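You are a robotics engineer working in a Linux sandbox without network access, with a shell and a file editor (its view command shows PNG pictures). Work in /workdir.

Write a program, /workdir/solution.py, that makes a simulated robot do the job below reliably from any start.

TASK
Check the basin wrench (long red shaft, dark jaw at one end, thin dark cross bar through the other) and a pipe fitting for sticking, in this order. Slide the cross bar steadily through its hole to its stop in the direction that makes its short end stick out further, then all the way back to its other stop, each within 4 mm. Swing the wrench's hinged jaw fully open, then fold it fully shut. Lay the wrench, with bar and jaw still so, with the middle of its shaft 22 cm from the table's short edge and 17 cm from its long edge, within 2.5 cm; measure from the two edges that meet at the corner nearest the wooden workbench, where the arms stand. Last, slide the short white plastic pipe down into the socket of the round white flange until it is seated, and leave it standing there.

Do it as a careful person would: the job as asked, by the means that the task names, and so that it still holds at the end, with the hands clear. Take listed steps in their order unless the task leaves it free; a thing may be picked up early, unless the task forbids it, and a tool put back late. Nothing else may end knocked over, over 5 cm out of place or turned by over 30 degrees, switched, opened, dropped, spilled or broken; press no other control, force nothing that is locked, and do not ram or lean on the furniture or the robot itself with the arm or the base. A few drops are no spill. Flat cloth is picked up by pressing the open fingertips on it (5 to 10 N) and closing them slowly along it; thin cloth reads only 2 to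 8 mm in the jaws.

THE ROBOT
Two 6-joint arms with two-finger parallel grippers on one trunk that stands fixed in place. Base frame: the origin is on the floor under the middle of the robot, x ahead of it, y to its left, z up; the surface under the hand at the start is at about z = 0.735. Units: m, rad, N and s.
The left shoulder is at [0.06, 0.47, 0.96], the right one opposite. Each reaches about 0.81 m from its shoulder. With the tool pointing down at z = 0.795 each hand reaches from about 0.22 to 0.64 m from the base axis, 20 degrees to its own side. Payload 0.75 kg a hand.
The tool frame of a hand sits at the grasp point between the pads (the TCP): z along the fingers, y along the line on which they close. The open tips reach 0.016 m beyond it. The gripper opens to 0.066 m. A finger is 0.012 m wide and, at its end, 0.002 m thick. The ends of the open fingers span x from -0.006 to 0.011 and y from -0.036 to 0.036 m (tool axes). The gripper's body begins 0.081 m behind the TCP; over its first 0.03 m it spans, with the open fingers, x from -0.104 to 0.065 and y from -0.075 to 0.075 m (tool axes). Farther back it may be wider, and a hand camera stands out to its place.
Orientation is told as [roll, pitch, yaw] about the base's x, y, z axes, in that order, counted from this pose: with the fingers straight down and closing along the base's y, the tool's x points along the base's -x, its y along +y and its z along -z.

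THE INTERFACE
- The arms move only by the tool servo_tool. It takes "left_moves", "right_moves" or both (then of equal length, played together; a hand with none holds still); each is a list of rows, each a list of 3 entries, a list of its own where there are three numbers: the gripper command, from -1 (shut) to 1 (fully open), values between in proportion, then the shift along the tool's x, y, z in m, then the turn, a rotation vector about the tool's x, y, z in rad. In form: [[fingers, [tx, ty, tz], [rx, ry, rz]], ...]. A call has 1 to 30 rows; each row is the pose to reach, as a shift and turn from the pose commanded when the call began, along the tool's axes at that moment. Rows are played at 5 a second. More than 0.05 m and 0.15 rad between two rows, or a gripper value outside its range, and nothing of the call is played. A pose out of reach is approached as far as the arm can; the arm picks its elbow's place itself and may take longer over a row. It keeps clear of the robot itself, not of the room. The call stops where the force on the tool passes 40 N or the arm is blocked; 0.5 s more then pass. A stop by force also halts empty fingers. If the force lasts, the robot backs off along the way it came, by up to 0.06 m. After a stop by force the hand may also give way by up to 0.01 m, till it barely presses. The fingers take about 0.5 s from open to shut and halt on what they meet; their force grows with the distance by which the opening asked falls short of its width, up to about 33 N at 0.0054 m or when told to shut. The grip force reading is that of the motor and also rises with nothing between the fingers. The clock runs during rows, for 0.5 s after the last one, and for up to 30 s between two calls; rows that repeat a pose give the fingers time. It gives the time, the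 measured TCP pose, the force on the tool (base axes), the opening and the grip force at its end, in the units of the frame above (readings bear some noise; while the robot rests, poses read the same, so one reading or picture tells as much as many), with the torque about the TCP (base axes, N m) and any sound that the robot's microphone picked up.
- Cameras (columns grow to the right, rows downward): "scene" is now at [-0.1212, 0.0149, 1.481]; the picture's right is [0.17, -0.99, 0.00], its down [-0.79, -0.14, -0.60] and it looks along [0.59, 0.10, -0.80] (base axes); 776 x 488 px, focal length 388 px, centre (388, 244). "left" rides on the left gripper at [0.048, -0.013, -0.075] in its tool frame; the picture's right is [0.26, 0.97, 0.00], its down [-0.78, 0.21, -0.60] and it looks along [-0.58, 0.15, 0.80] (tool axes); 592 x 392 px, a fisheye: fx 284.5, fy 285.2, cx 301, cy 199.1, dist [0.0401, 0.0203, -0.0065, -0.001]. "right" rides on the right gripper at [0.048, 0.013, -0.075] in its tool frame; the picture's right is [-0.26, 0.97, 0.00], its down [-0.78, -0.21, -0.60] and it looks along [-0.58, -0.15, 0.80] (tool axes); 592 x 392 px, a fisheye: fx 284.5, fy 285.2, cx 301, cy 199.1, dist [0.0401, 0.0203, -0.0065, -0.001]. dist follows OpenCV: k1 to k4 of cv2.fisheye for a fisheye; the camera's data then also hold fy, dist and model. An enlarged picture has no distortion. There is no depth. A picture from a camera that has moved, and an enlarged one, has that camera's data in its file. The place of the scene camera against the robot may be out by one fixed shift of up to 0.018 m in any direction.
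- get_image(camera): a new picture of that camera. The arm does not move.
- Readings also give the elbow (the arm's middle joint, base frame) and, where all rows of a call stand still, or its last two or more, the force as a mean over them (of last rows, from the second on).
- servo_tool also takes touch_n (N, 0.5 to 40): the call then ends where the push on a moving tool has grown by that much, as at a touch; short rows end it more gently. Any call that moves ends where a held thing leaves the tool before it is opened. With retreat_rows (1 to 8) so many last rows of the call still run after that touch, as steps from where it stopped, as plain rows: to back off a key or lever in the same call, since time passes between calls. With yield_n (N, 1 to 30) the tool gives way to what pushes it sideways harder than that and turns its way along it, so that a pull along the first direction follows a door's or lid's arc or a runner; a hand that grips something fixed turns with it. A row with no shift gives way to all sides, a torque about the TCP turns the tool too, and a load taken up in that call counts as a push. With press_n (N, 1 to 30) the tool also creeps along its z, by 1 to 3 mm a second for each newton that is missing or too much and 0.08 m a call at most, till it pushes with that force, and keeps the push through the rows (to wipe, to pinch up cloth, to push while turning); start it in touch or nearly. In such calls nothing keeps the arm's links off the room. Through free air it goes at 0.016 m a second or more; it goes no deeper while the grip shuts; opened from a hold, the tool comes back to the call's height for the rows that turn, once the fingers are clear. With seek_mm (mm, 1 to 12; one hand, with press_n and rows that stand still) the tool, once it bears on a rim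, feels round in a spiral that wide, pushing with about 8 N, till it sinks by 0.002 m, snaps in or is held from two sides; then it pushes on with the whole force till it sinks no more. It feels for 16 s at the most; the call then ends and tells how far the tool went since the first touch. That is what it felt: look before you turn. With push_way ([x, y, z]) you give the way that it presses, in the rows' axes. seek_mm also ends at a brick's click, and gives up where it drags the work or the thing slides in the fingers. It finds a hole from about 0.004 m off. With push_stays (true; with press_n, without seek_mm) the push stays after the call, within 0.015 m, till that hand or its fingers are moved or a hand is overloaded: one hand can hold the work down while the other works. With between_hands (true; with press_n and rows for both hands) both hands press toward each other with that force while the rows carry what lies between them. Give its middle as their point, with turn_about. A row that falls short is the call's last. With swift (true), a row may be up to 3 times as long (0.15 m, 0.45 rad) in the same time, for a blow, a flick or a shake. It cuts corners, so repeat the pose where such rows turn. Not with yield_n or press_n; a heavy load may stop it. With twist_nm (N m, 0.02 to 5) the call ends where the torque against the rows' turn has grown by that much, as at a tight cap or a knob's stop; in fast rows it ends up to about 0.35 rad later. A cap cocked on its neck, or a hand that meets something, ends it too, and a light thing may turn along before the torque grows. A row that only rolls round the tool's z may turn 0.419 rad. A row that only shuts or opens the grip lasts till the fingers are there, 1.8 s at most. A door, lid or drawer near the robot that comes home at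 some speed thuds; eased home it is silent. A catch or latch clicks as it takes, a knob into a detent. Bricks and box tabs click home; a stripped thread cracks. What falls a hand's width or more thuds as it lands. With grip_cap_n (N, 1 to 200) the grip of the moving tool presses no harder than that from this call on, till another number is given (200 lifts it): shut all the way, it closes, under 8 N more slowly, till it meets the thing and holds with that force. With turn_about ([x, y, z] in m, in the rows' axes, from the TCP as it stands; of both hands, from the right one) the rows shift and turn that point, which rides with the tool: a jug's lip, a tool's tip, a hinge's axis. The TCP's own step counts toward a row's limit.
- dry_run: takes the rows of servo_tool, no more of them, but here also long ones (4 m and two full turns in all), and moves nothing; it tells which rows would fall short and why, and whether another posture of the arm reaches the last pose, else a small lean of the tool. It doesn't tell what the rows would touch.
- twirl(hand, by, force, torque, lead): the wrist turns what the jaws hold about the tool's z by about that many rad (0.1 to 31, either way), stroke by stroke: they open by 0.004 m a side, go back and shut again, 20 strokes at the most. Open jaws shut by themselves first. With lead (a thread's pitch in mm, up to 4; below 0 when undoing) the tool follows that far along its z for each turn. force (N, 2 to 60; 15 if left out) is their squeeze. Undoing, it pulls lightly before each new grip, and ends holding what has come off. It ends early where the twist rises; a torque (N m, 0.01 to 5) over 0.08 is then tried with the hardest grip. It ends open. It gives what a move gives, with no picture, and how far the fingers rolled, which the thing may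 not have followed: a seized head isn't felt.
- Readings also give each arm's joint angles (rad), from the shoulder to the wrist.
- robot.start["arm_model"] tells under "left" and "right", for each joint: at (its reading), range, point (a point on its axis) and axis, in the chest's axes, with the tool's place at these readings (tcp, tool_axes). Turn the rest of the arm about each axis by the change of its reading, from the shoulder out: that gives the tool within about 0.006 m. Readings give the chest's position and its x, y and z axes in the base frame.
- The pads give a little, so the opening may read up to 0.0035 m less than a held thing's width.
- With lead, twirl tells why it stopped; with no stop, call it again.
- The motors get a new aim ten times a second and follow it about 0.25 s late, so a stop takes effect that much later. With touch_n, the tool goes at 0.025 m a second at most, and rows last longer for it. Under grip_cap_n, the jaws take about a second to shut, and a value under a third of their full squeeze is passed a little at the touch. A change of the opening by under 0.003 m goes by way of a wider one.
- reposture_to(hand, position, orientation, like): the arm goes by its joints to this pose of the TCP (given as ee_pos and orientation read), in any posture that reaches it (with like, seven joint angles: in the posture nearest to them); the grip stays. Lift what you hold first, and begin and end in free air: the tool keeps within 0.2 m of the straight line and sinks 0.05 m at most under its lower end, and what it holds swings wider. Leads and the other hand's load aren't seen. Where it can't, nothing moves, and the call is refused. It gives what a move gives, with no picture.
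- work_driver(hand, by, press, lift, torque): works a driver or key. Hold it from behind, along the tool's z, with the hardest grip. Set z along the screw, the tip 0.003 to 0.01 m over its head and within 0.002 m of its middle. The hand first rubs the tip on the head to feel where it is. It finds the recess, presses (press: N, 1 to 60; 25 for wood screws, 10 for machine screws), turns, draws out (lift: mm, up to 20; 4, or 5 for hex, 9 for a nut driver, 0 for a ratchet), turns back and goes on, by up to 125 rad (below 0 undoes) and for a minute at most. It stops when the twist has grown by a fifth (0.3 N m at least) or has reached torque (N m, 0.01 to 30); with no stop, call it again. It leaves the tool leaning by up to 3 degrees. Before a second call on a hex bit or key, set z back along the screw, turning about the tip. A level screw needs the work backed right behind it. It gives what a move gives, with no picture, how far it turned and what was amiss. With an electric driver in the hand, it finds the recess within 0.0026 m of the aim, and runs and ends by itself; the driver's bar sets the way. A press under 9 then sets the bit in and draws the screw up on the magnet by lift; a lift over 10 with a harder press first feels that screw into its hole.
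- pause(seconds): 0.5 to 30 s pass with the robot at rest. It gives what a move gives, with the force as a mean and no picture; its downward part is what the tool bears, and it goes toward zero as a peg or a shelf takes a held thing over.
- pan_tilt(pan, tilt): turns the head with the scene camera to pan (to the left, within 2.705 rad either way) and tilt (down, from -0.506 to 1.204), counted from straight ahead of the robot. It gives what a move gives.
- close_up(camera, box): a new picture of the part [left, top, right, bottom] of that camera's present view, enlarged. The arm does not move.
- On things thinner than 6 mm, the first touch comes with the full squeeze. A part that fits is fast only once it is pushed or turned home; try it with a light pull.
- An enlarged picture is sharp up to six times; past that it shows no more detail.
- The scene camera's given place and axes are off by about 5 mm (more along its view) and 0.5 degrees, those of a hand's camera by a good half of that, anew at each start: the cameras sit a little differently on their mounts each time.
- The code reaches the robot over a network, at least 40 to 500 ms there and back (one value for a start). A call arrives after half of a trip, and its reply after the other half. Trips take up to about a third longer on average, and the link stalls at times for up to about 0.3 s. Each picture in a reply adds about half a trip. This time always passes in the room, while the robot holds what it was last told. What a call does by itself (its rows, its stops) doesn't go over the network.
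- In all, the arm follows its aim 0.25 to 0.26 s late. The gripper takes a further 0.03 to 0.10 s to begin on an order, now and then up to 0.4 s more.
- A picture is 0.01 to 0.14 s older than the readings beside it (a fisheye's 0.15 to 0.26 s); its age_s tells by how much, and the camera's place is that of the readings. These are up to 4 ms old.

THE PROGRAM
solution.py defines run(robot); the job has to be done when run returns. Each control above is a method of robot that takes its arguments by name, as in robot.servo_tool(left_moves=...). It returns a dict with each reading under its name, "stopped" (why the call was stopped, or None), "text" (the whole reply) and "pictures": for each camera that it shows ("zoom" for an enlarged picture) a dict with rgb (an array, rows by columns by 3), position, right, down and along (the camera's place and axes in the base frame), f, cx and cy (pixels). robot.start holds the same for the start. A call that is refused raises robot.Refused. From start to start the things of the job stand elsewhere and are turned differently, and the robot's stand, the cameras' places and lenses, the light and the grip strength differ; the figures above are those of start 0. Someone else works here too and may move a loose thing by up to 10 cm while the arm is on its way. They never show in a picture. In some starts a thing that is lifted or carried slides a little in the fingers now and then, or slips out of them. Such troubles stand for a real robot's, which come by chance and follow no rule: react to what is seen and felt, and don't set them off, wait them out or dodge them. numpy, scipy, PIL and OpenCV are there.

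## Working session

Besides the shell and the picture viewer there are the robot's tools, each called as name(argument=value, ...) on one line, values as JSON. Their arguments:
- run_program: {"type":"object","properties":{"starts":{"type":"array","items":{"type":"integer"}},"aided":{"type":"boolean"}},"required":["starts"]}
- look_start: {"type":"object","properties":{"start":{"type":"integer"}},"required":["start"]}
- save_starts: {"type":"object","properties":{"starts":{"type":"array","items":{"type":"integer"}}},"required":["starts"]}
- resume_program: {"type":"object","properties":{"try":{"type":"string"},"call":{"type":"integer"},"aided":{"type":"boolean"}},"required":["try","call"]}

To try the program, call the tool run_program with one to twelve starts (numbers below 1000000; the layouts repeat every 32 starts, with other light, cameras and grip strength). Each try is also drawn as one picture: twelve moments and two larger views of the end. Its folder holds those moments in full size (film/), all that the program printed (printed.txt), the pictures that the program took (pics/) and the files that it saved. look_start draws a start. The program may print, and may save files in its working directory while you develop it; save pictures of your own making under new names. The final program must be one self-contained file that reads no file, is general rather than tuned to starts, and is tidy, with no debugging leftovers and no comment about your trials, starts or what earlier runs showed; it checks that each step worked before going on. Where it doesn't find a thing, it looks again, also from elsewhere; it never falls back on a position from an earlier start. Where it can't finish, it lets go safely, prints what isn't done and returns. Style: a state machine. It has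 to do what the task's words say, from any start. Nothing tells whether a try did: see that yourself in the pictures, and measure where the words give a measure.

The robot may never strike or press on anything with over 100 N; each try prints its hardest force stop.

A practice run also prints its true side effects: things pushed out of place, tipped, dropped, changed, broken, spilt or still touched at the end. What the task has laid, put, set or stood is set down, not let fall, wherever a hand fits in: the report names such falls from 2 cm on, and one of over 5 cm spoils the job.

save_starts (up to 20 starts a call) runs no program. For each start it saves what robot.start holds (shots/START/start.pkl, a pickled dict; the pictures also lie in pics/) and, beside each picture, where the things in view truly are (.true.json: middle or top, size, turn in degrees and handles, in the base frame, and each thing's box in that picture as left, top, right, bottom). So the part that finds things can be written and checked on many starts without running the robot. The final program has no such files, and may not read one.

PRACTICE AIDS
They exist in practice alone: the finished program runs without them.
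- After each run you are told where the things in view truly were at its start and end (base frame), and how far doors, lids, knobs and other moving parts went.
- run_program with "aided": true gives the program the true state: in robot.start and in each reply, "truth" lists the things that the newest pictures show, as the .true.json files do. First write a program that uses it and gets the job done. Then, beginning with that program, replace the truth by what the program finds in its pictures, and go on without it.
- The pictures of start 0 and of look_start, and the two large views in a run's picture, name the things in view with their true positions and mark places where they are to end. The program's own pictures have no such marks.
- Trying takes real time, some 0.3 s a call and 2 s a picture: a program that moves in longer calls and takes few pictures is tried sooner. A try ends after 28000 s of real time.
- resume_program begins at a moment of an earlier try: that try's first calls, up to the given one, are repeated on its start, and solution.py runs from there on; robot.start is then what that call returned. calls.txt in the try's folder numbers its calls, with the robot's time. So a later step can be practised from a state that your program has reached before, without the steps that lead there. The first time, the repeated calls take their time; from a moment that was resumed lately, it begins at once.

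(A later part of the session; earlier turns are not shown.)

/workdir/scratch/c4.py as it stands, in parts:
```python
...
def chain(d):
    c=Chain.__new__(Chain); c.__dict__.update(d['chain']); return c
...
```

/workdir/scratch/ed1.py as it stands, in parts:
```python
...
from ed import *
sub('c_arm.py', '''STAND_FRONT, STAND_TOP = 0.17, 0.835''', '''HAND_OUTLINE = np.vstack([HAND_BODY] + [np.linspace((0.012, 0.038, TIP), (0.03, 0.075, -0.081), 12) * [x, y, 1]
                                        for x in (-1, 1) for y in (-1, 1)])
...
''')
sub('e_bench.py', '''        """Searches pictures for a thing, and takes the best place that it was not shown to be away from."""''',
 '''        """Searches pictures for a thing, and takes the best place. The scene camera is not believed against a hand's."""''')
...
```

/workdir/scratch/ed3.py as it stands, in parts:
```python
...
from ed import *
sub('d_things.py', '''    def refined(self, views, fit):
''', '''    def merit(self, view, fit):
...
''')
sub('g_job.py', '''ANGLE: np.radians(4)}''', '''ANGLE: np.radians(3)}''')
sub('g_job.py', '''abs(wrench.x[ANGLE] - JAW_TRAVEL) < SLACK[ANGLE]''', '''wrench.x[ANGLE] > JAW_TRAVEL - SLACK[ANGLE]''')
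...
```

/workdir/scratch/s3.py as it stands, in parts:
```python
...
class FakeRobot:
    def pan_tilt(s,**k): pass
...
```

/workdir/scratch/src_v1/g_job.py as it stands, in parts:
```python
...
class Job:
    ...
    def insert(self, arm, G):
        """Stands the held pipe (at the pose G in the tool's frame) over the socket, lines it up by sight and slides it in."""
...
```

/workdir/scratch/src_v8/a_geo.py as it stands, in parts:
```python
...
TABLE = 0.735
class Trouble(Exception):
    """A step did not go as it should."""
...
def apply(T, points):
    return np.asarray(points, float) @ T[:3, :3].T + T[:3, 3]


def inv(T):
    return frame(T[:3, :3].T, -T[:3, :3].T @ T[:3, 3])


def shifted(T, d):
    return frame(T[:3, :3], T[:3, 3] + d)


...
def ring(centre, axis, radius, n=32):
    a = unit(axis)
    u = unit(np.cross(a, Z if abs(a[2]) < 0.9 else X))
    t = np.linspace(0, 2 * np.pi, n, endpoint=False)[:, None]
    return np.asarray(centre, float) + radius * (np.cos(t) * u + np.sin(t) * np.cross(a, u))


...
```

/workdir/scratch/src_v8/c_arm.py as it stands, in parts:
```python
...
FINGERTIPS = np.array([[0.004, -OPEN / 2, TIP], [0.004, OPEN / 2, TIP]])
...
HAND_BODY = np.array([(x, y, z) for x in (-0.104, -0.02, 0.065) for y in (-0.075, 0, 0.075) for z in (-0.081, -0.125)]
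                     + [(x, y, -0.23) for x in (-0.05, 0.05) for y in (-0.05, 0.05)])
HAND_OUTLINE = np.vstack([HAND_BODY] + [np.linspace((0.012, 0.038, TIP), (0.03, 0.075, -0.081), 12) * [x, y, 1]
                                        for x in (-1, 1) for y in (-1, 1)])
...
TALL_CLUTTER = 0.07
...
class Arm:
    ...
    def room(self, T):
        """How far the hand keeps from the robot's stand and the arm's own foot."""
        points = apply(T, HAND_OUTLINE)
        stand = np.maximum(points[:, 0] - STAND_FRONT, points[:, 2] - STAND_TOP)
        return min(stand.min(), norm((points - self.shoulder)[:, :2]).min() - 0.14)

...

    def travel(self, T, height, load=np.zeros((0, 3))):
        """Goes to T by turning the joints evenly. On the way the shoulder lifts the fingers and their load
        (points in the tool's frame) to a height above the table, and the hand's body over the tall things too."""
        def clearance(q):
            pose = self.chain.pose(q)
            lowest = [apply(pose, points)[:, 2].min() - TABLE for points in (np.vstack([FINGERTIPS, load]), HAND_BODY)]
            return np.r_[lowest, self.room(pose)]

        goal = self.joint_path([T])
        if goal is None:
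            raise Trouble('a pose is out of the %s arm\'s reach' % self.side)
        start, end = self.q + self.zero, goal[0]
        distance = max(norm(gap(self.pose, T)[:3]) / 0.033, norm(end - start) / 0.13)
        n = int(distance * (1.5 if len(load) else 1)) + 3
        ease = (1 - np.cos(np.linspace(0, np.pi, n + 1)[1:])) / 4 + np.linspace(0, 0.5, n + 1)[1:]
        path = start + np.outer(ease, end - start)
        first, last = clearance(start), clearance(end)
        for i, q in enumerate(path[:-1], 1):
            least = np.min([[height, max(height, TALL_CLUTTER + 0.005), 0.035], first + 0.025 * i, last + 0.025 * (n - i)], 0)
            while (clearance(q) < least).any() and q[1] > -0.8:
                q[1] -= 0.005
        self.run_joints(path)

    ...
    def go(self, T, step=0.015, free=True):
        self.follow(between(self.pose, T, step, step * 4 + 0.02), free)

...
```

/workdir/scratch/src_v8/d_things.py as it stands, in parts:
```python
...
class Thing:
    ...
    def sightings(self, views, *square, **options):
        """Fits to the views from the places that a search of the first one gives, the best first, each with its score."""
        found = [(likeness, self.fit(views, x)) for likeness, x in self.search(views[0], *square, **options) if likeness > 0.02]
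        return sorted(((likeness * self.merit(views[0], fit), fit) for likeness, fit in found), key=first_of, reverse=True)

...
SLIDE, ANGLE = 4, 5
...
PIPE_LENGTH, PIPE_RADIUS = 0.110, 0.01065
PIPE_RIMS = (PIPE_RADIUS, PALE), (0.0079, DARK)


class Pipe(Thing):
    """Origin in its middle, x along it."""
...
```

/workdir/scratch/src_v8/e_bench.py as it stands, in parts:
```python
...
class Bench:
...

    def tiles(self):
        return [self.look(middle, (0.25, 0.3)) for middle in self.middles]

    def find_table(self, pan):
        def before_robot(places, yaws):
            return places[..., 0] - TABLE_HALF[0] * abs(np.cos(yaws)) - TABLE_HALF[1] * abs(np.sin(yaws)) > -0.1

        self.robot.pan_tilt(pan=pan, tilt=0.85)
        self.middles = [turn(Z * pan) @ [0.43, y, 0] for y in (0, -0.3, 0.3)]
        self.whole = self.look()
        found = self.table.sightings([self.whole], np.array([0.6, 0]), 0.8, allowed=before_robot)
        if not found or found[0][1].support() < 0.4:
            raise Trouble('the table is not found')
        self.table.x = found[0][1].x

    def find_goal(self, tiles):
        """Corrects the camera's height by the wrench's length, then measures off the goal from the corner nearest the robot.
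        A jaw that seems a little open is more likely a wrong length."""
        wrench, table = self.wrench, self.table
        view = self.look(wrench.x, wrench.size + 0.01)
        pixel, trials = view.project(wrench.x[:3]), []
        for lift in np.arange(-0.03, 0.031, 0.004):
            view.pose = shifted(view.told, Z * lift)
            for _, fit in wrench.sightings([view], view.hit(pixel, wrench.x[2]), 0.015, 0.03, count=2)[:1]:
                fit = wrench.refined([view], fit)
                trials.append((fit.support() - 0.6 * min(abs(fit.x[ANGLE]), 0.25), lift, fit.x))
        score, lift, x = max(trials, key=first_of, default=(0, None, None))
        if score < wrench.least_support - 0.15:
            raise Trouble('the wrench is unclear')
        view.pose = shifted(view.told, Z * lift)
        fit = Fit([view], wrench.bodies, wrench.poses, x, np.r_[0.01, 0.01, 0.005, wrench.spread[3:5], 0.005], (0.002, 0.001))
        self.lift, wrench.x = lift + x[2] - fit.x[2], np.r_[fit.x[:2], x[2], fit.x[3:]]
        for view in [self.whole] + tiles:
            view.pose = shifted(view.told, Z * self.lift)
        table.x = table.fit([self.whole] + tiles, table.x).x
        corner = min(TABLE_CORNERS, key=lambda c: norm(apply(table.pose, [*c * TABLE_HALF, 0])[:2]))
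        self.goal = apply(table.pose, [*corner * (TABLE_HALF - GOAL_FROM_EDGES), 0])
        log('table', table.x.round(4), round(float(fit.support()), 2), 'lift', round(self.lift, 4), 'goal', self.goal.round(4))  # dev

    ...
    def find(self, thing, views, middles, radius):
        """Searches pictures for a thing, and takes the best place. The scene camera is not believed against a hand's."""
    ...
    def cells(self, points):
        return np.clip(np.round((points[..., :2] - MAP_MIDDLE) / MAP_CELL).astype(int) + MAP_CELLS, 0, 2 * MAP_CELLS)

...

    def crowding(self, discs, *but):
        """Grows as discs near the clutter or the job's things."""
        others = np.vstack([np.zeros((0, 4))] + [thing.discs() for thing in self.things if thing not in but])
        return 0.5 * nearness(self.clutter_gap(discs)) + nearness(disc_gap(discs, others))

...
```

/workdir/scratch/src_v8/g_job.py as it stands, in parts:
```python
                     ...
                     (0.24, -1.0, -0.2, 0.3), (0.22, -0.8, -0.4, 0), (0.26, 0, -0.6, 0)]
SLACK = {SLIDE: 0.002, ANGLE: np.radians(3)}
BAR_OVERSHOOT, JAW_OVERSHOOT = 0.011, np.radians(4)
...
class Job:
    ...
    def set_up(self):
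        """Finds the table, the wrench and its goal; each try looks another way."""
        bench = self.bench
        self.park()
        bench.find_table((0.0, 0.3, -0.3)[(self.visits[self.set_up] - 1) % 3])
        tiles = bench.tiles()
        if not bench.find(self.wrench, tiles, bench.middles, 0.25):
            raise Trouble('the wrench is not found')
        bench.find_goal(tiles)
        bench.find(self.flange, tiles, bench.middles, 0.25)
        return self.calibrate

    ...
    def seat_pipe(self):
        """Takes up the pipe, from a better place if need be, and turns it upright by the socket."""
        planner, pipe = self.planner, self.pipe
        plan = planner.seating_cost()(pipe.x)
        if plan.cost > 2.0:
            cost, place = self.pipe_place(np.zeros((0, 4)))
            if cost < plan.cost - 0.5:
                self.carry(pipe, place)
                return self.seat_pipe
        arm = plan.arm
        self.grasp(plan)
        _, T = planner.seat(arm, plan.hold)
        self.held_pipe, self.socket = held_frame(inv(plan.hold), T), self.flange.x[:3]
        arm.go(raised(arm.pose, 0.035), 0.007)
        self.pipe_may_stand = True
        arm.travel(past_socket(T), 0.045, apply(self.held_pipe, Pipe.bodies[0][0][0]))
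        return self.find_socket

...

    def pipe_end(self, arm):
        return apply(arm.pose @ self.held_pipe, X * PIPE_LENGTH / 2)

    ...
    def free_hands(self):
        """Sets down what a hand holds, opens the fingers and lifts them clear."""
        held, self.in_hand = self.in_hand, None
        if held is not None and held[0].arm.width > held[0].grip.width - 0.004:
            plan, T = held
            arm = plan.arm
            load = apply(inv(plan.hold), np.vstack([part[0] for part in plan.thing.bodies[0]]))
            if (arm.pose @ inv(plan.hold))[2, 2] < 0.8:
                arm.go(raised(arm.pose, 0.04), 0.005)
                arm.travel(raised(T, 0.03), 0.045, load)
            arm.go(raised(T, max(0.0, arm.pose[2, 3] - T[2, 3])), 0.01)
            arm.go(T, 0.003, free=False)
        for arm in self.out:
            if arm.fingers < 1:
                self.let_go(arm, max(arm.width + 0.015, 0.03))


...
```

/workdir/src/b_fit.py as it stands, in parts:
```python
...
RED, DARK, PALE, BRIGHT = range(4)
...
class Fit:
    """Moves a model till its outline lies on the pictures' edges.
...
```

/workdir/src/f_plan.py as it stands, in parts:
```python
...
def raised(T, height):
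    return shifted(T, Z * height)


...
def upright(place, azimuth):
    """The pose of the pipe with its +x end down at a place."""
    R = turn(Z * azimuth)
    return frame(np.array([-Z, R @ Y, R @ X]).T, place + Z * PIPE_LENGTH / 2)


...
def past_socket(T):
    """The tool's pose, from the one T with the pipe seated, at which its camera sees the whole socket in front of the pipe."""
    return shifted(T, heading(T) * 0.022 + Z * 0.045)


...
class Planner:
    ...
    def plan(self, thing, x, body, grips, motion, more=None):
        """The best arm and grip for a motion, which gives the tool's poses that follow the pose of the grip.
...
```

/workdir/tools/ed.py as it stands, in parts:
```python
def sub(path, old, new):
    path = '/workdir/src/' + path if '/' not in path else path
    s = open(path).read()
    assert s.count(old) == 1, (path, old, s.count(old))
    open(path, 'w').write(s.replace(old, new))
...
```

View /workdir/scratch/v1.png

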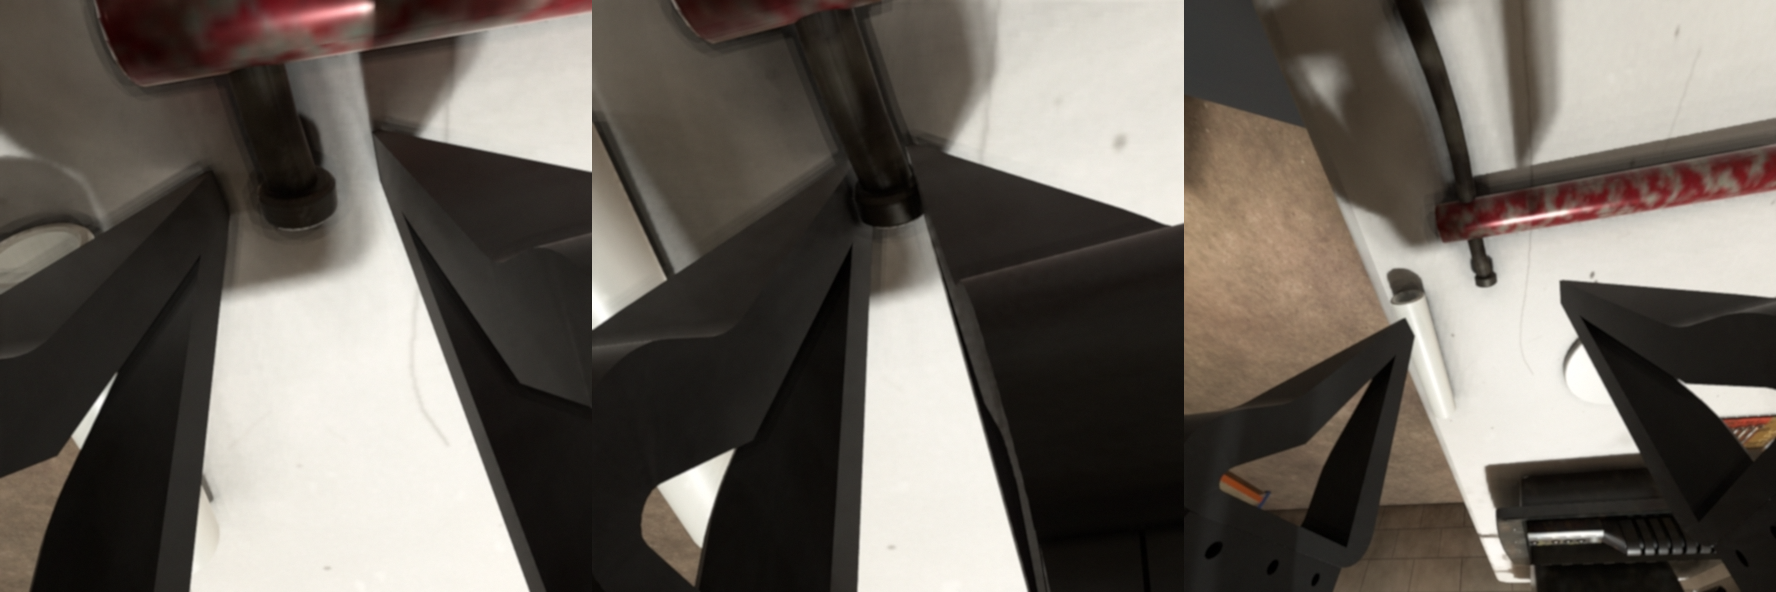

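```bash
cd /workdir; grep -h "^table" runs/04[4-8]*/out.txt runs/050*/out.txt | sed 's/.*lift \([-0-9.]*\).*/\1/' | sort -n | tr '\n' ' '; echo; python3 - <<'EOF'
import sys; sys.path.insert(0,'tools')
from ed import *
sub('e_bench.py', '''    def tiles(self):
''', '''    def lifted(self, views, lift):
        """Corrects the camera's height, in these views and in all later ones."""
        self.lift = lift
        for view in views:
            view.pose = shifted(view.told, Z * lift)
        return views

    def tiles(self):
''')
sub('e_bench.py', '''        for lift in np.arange(-0.03, 0.031, 0.004):
            view.pose = shifted(view.told, Z * lift)
            for _, fit in wrench.sightings([view], view.hit''', '''        for lift in np.arange(-0.034, 0.035, 0.004):
            for _, fit in wrench.sightings(self.lifted([view], lift), view.hit''')
sub('e_bench.py', '''        view.pose = shifted(view.told, Z * lift)
        fit = Fit([view], wrench.bodies, wrench.poses, x, np.r_[0.01, 0.01, 0.005, wrench.spread[3:5], 0.005], (0.002, 0.001))
        self.lift, wrench.x = lift + x[2] - fit.x[2], np.r_[fit.x[:2], x[2], fit.x[3:]]
        for view in [self.whole] + tiles:
            view.pose = shifted(view.told, Z * self.lift)
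        table.x = table.fit([self.whole] + tiles, table.x).x
''', '''        spread = np.r_[0.01, 0.01, 0.005, wrench.spread[3:5], 0.005]
        fit = Fit(self.lifted([view], lift), wrench.bodies, wrench.poses, x, spread, (0.002, 0.001))
        wrench.x = np.r_[fit.x[:2], x[2], fit.x[3:]]
        table.x = table.fit(self.lifted([self.whole] + tiles, lift + x[2] - fit.x[2]), table.x).x
''')
sub('g_job.py', '''        if not bench.find(self.wrench, tiles, bench.middles, 0.25):
            raise Trouble('the wrench is not found')
''', '''        if not any(bench.find(self.wrench, bench.lifted(tiles, lift), bench.middles, 0.25) for lift in (0, 0.016, -0.016)):
            raise Trouble('the wrench is not found')
''')
sub('e_bench.py', '''    def crowding(self, discs, *but):
''', '''    def headroom(self, points):
        """How far points must keep over the table to pass the tall things; it falls off steeply beside them."""
        c, r = self.cells(points).T
        distance, top = self.clutter[-1]
        return top + 0.008 - 2 * np.maximum(distance[r, c] - 0.012, 0)

    def crowding(self, discs, *but):
''')
sub('c_arm.py', '''    def travel(self, T, height, load=np.zeros((0, 3))):
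        """Goes to T by turning the joints evenly. On the way the shoulder lifts the fingers and their load
        (points in the tool's frame) to a height above the table, and the hand's body over the tall things too."""
        def clearance(q):
            pose = self.chain.pose(q)
            lowest = [apply(pose, points)[:, 2].min() - TABLE for points in (np.vstack([FINGERTIPS, load]), HAND_BODY)]
            return np.r_[lowest, self.room(pose)]
''', '''    def travel(self, T, height, load=np.zeros((0, 3)), headroom=lambda points: 0):
        """Goes to T by turning the joints evenly. On the way the shoulder lifts the fingers and their load (points in the
        tool's frame) to a height above the table, or to the headroom where that is more, and the hand's body over the tall things."""
        def clearance(q):
            pose = self.base @ self.chain.pose(q)
            tips, body, whole = (apply(pose, points) - Z * TABLE for points in (np.vstack([FINGERTIPS, load]), HAND_BODY, np.vstack([HAND_OUTLINE, load])))
            return np.array([tips[:, 2].min(), body[:, 2].min(), (whole[:, 2] - headroom(whole)).min(), self.room(self.chain.pose(q))])
''')
sub('c_arm.py', '''[[height, max(height, TALL_CLUTTER + 0.005), 0.035], first''', '''[[height, max(height, TALL_CLUTTER + 0.005), 0, 0.035], first''')
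sub('d_things.py', '''PIPE_RIMS = (PIPE_RADIUS, PALE), (0.0079, DARK)
''', '''PIPE_RIMS = (PIPE_RADIUS, PALE), (0.0079, DARK)
PIPE_SKIN = np.vstack([ring(X * x * PIPE_LENGTH, X, PIPE_RADIUS, 12) for x in np.linspace(-0.5, 0.5, 9)])
''')
sub('g_job.py', '''        arm.go(raised(arm.pose, 0.035), 0.007)
        self.pipe_may_stand = True
        arm.travel(past_socket(T), 0.045, apply(self.held_pipe, Pipe.bodies[0][0][0]))
''', '''        arm.go(self.over(arm.pose), 0.007)
        self.pipe_may_stand = True
        self.turn_pipe(arm, past_socket(T))
''')
sub('g_job.py', '''    def pipe_end(self, arm):
''', '''    def over(self, T):
        """The pose above a grip of the lying pipe from which it can be turned upright."""
        return raised(T, max(0.035, self.bench.headroom(apply(T @ self.held_pipe, PIPE_SKIN)).max()))

    def turn_pipe(self, arm, T):
        arm.travel(T, 0.045, apply(self.held_pipe, PIPE_SKIN), self.bench.headroom)

    def pipe_end(self, arm):
''')
sub('g_job.py', '''            load = apply(inv(plan.hold), np.vstack([part[0] for part in plan.thing.bodies[0]]))
            if (arm.pose @ inv(plan.hold))[2, 2] < 0.8:
                arm.go(raised(arm.pose, 0.04), 0.005)
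                arm.travel(raised(T, 0.03), 0.045, load)
''', '''            if plan.thing is self.pipe and (arm.pose @ inv(plan.hold))[2, 2] < 0.8:
                arm.go(raised(arm.pose, 0.04), 0.005)
                self.turn_pipe(arm, self.over(T))
''')
EOF
grep -n "held_pipe" src/*.py | cut -c1-150
```

```text
-0.0008 -0.0003 0.0014 0.0018 0.0019 0.0021 0.003 0.0034 0.0035 0.0042 0.0045 0.0048 0.0048 0.0062 0.0067 0.0086 0.0093 0.01 0.01 0.0103 0.0105 0.0107 0.0109 0.0109 0.0113 0.0117 0.0132 0.0137 0.014 0.0145 0.0146 0.015 0.0153 0.0158 0.0173 0.0175 0.0182 0.0213 0.0219 0.0227 0.0228 0.0255 0.0293 
src/g_job.py:33:        self.in_hand = self.held_pipe = self.socket = None
src/g_job.py:184:        self.held_pipe, self.socket = held_frame(inv(plan.hold), T), self.flange.x[:3]
src/g_job.py:198:        keep('insert', [view], G=self.held_pipe, tool=arm.pose, socket=self.socket, mount=arm.mount, first=True)  # dev
src/g_job.py:456:        return raised(T, max(0.035, self.bench.headroom(apply(T @ self.held_pipe, PIPE_SKIN)).max()))
src/g_job.py:459:        arm.travel(T, 0.045, apply(self.held_pipe, PIPE_SKIN), self.bench.headroom)
src/g_job.py:462:        return apply(arm.pose @ self.held_pipe, X * PIPE_LENGTH / 2)
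src/g_job.py:468:        T = frame(turn(np.cross(Z, ahead) * tilt) @ turn(np.cross((T @ self.held_pipe)[:3, 0], -Z)) @ T[:3, :3], T[:3, 3])
src/g_job.py:469:        return shifted(T, self.socket + Z * height - ahead * short - apply(T @ self.held_pipe, X * PIPE_LENGTH / 2))
src/g_job.py:477:            return [self.held_pipe @ frame(turn([0, x[3], x[4]]), x[:3])]
src/g_job.py:488:        self.held_pipe = poses(best.x * [1, 0, 1, 1, 0])[0]
src/g_job.py:492:        flange, pipe_pose = self.flange, view.pose @ inv(arm.mount) @ self.held_pipe
```

```bash
cd /workdir; python3 - <<'EOF'
import sys; sys.path.insert(0,'tools')
from ed import *
sub('e_bench.py', "np.arange(-0.034, 0.035, 0.004)", "np.arange(-10, 11) * 0.004")
sub('e_bench.py', '''        self.robot.pan_tilt(pan=pan, tilt=0.85)
''', '''        self.robot.pan_tilt(pan=pan, tilt=0.85)
        self.lift = 0.0
''')
sub('g_job.py', "for lift in (0, 0.016, -0.016)):", "for lift in CAMERA_LIFTS):")
sub('g_job.py', "SLACK = {SLIDE", "CAMERA_LIFTS = (0, 0.016, -0.016, 0.032, -0.032)\nSLACK = {SLIDE")
sub('c_arm.py', '''            tips, body, whole = (apply(pose, points) - Z * TABLE for points in (np.vstack([FINGERTIPS, load]), HAND_BODY, np.vstack([HAND_OUTLINE, load])))
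''', '''            tips, body, whole = (apply(pose, np.vstack(parts)) - Z * TABLE for parts in ([FINGERTIPS, load], [HAND_BODY], [HAND_OUTLINE, load]))
''')
EOF
tools/build.sh
```

```text
(no output)
```

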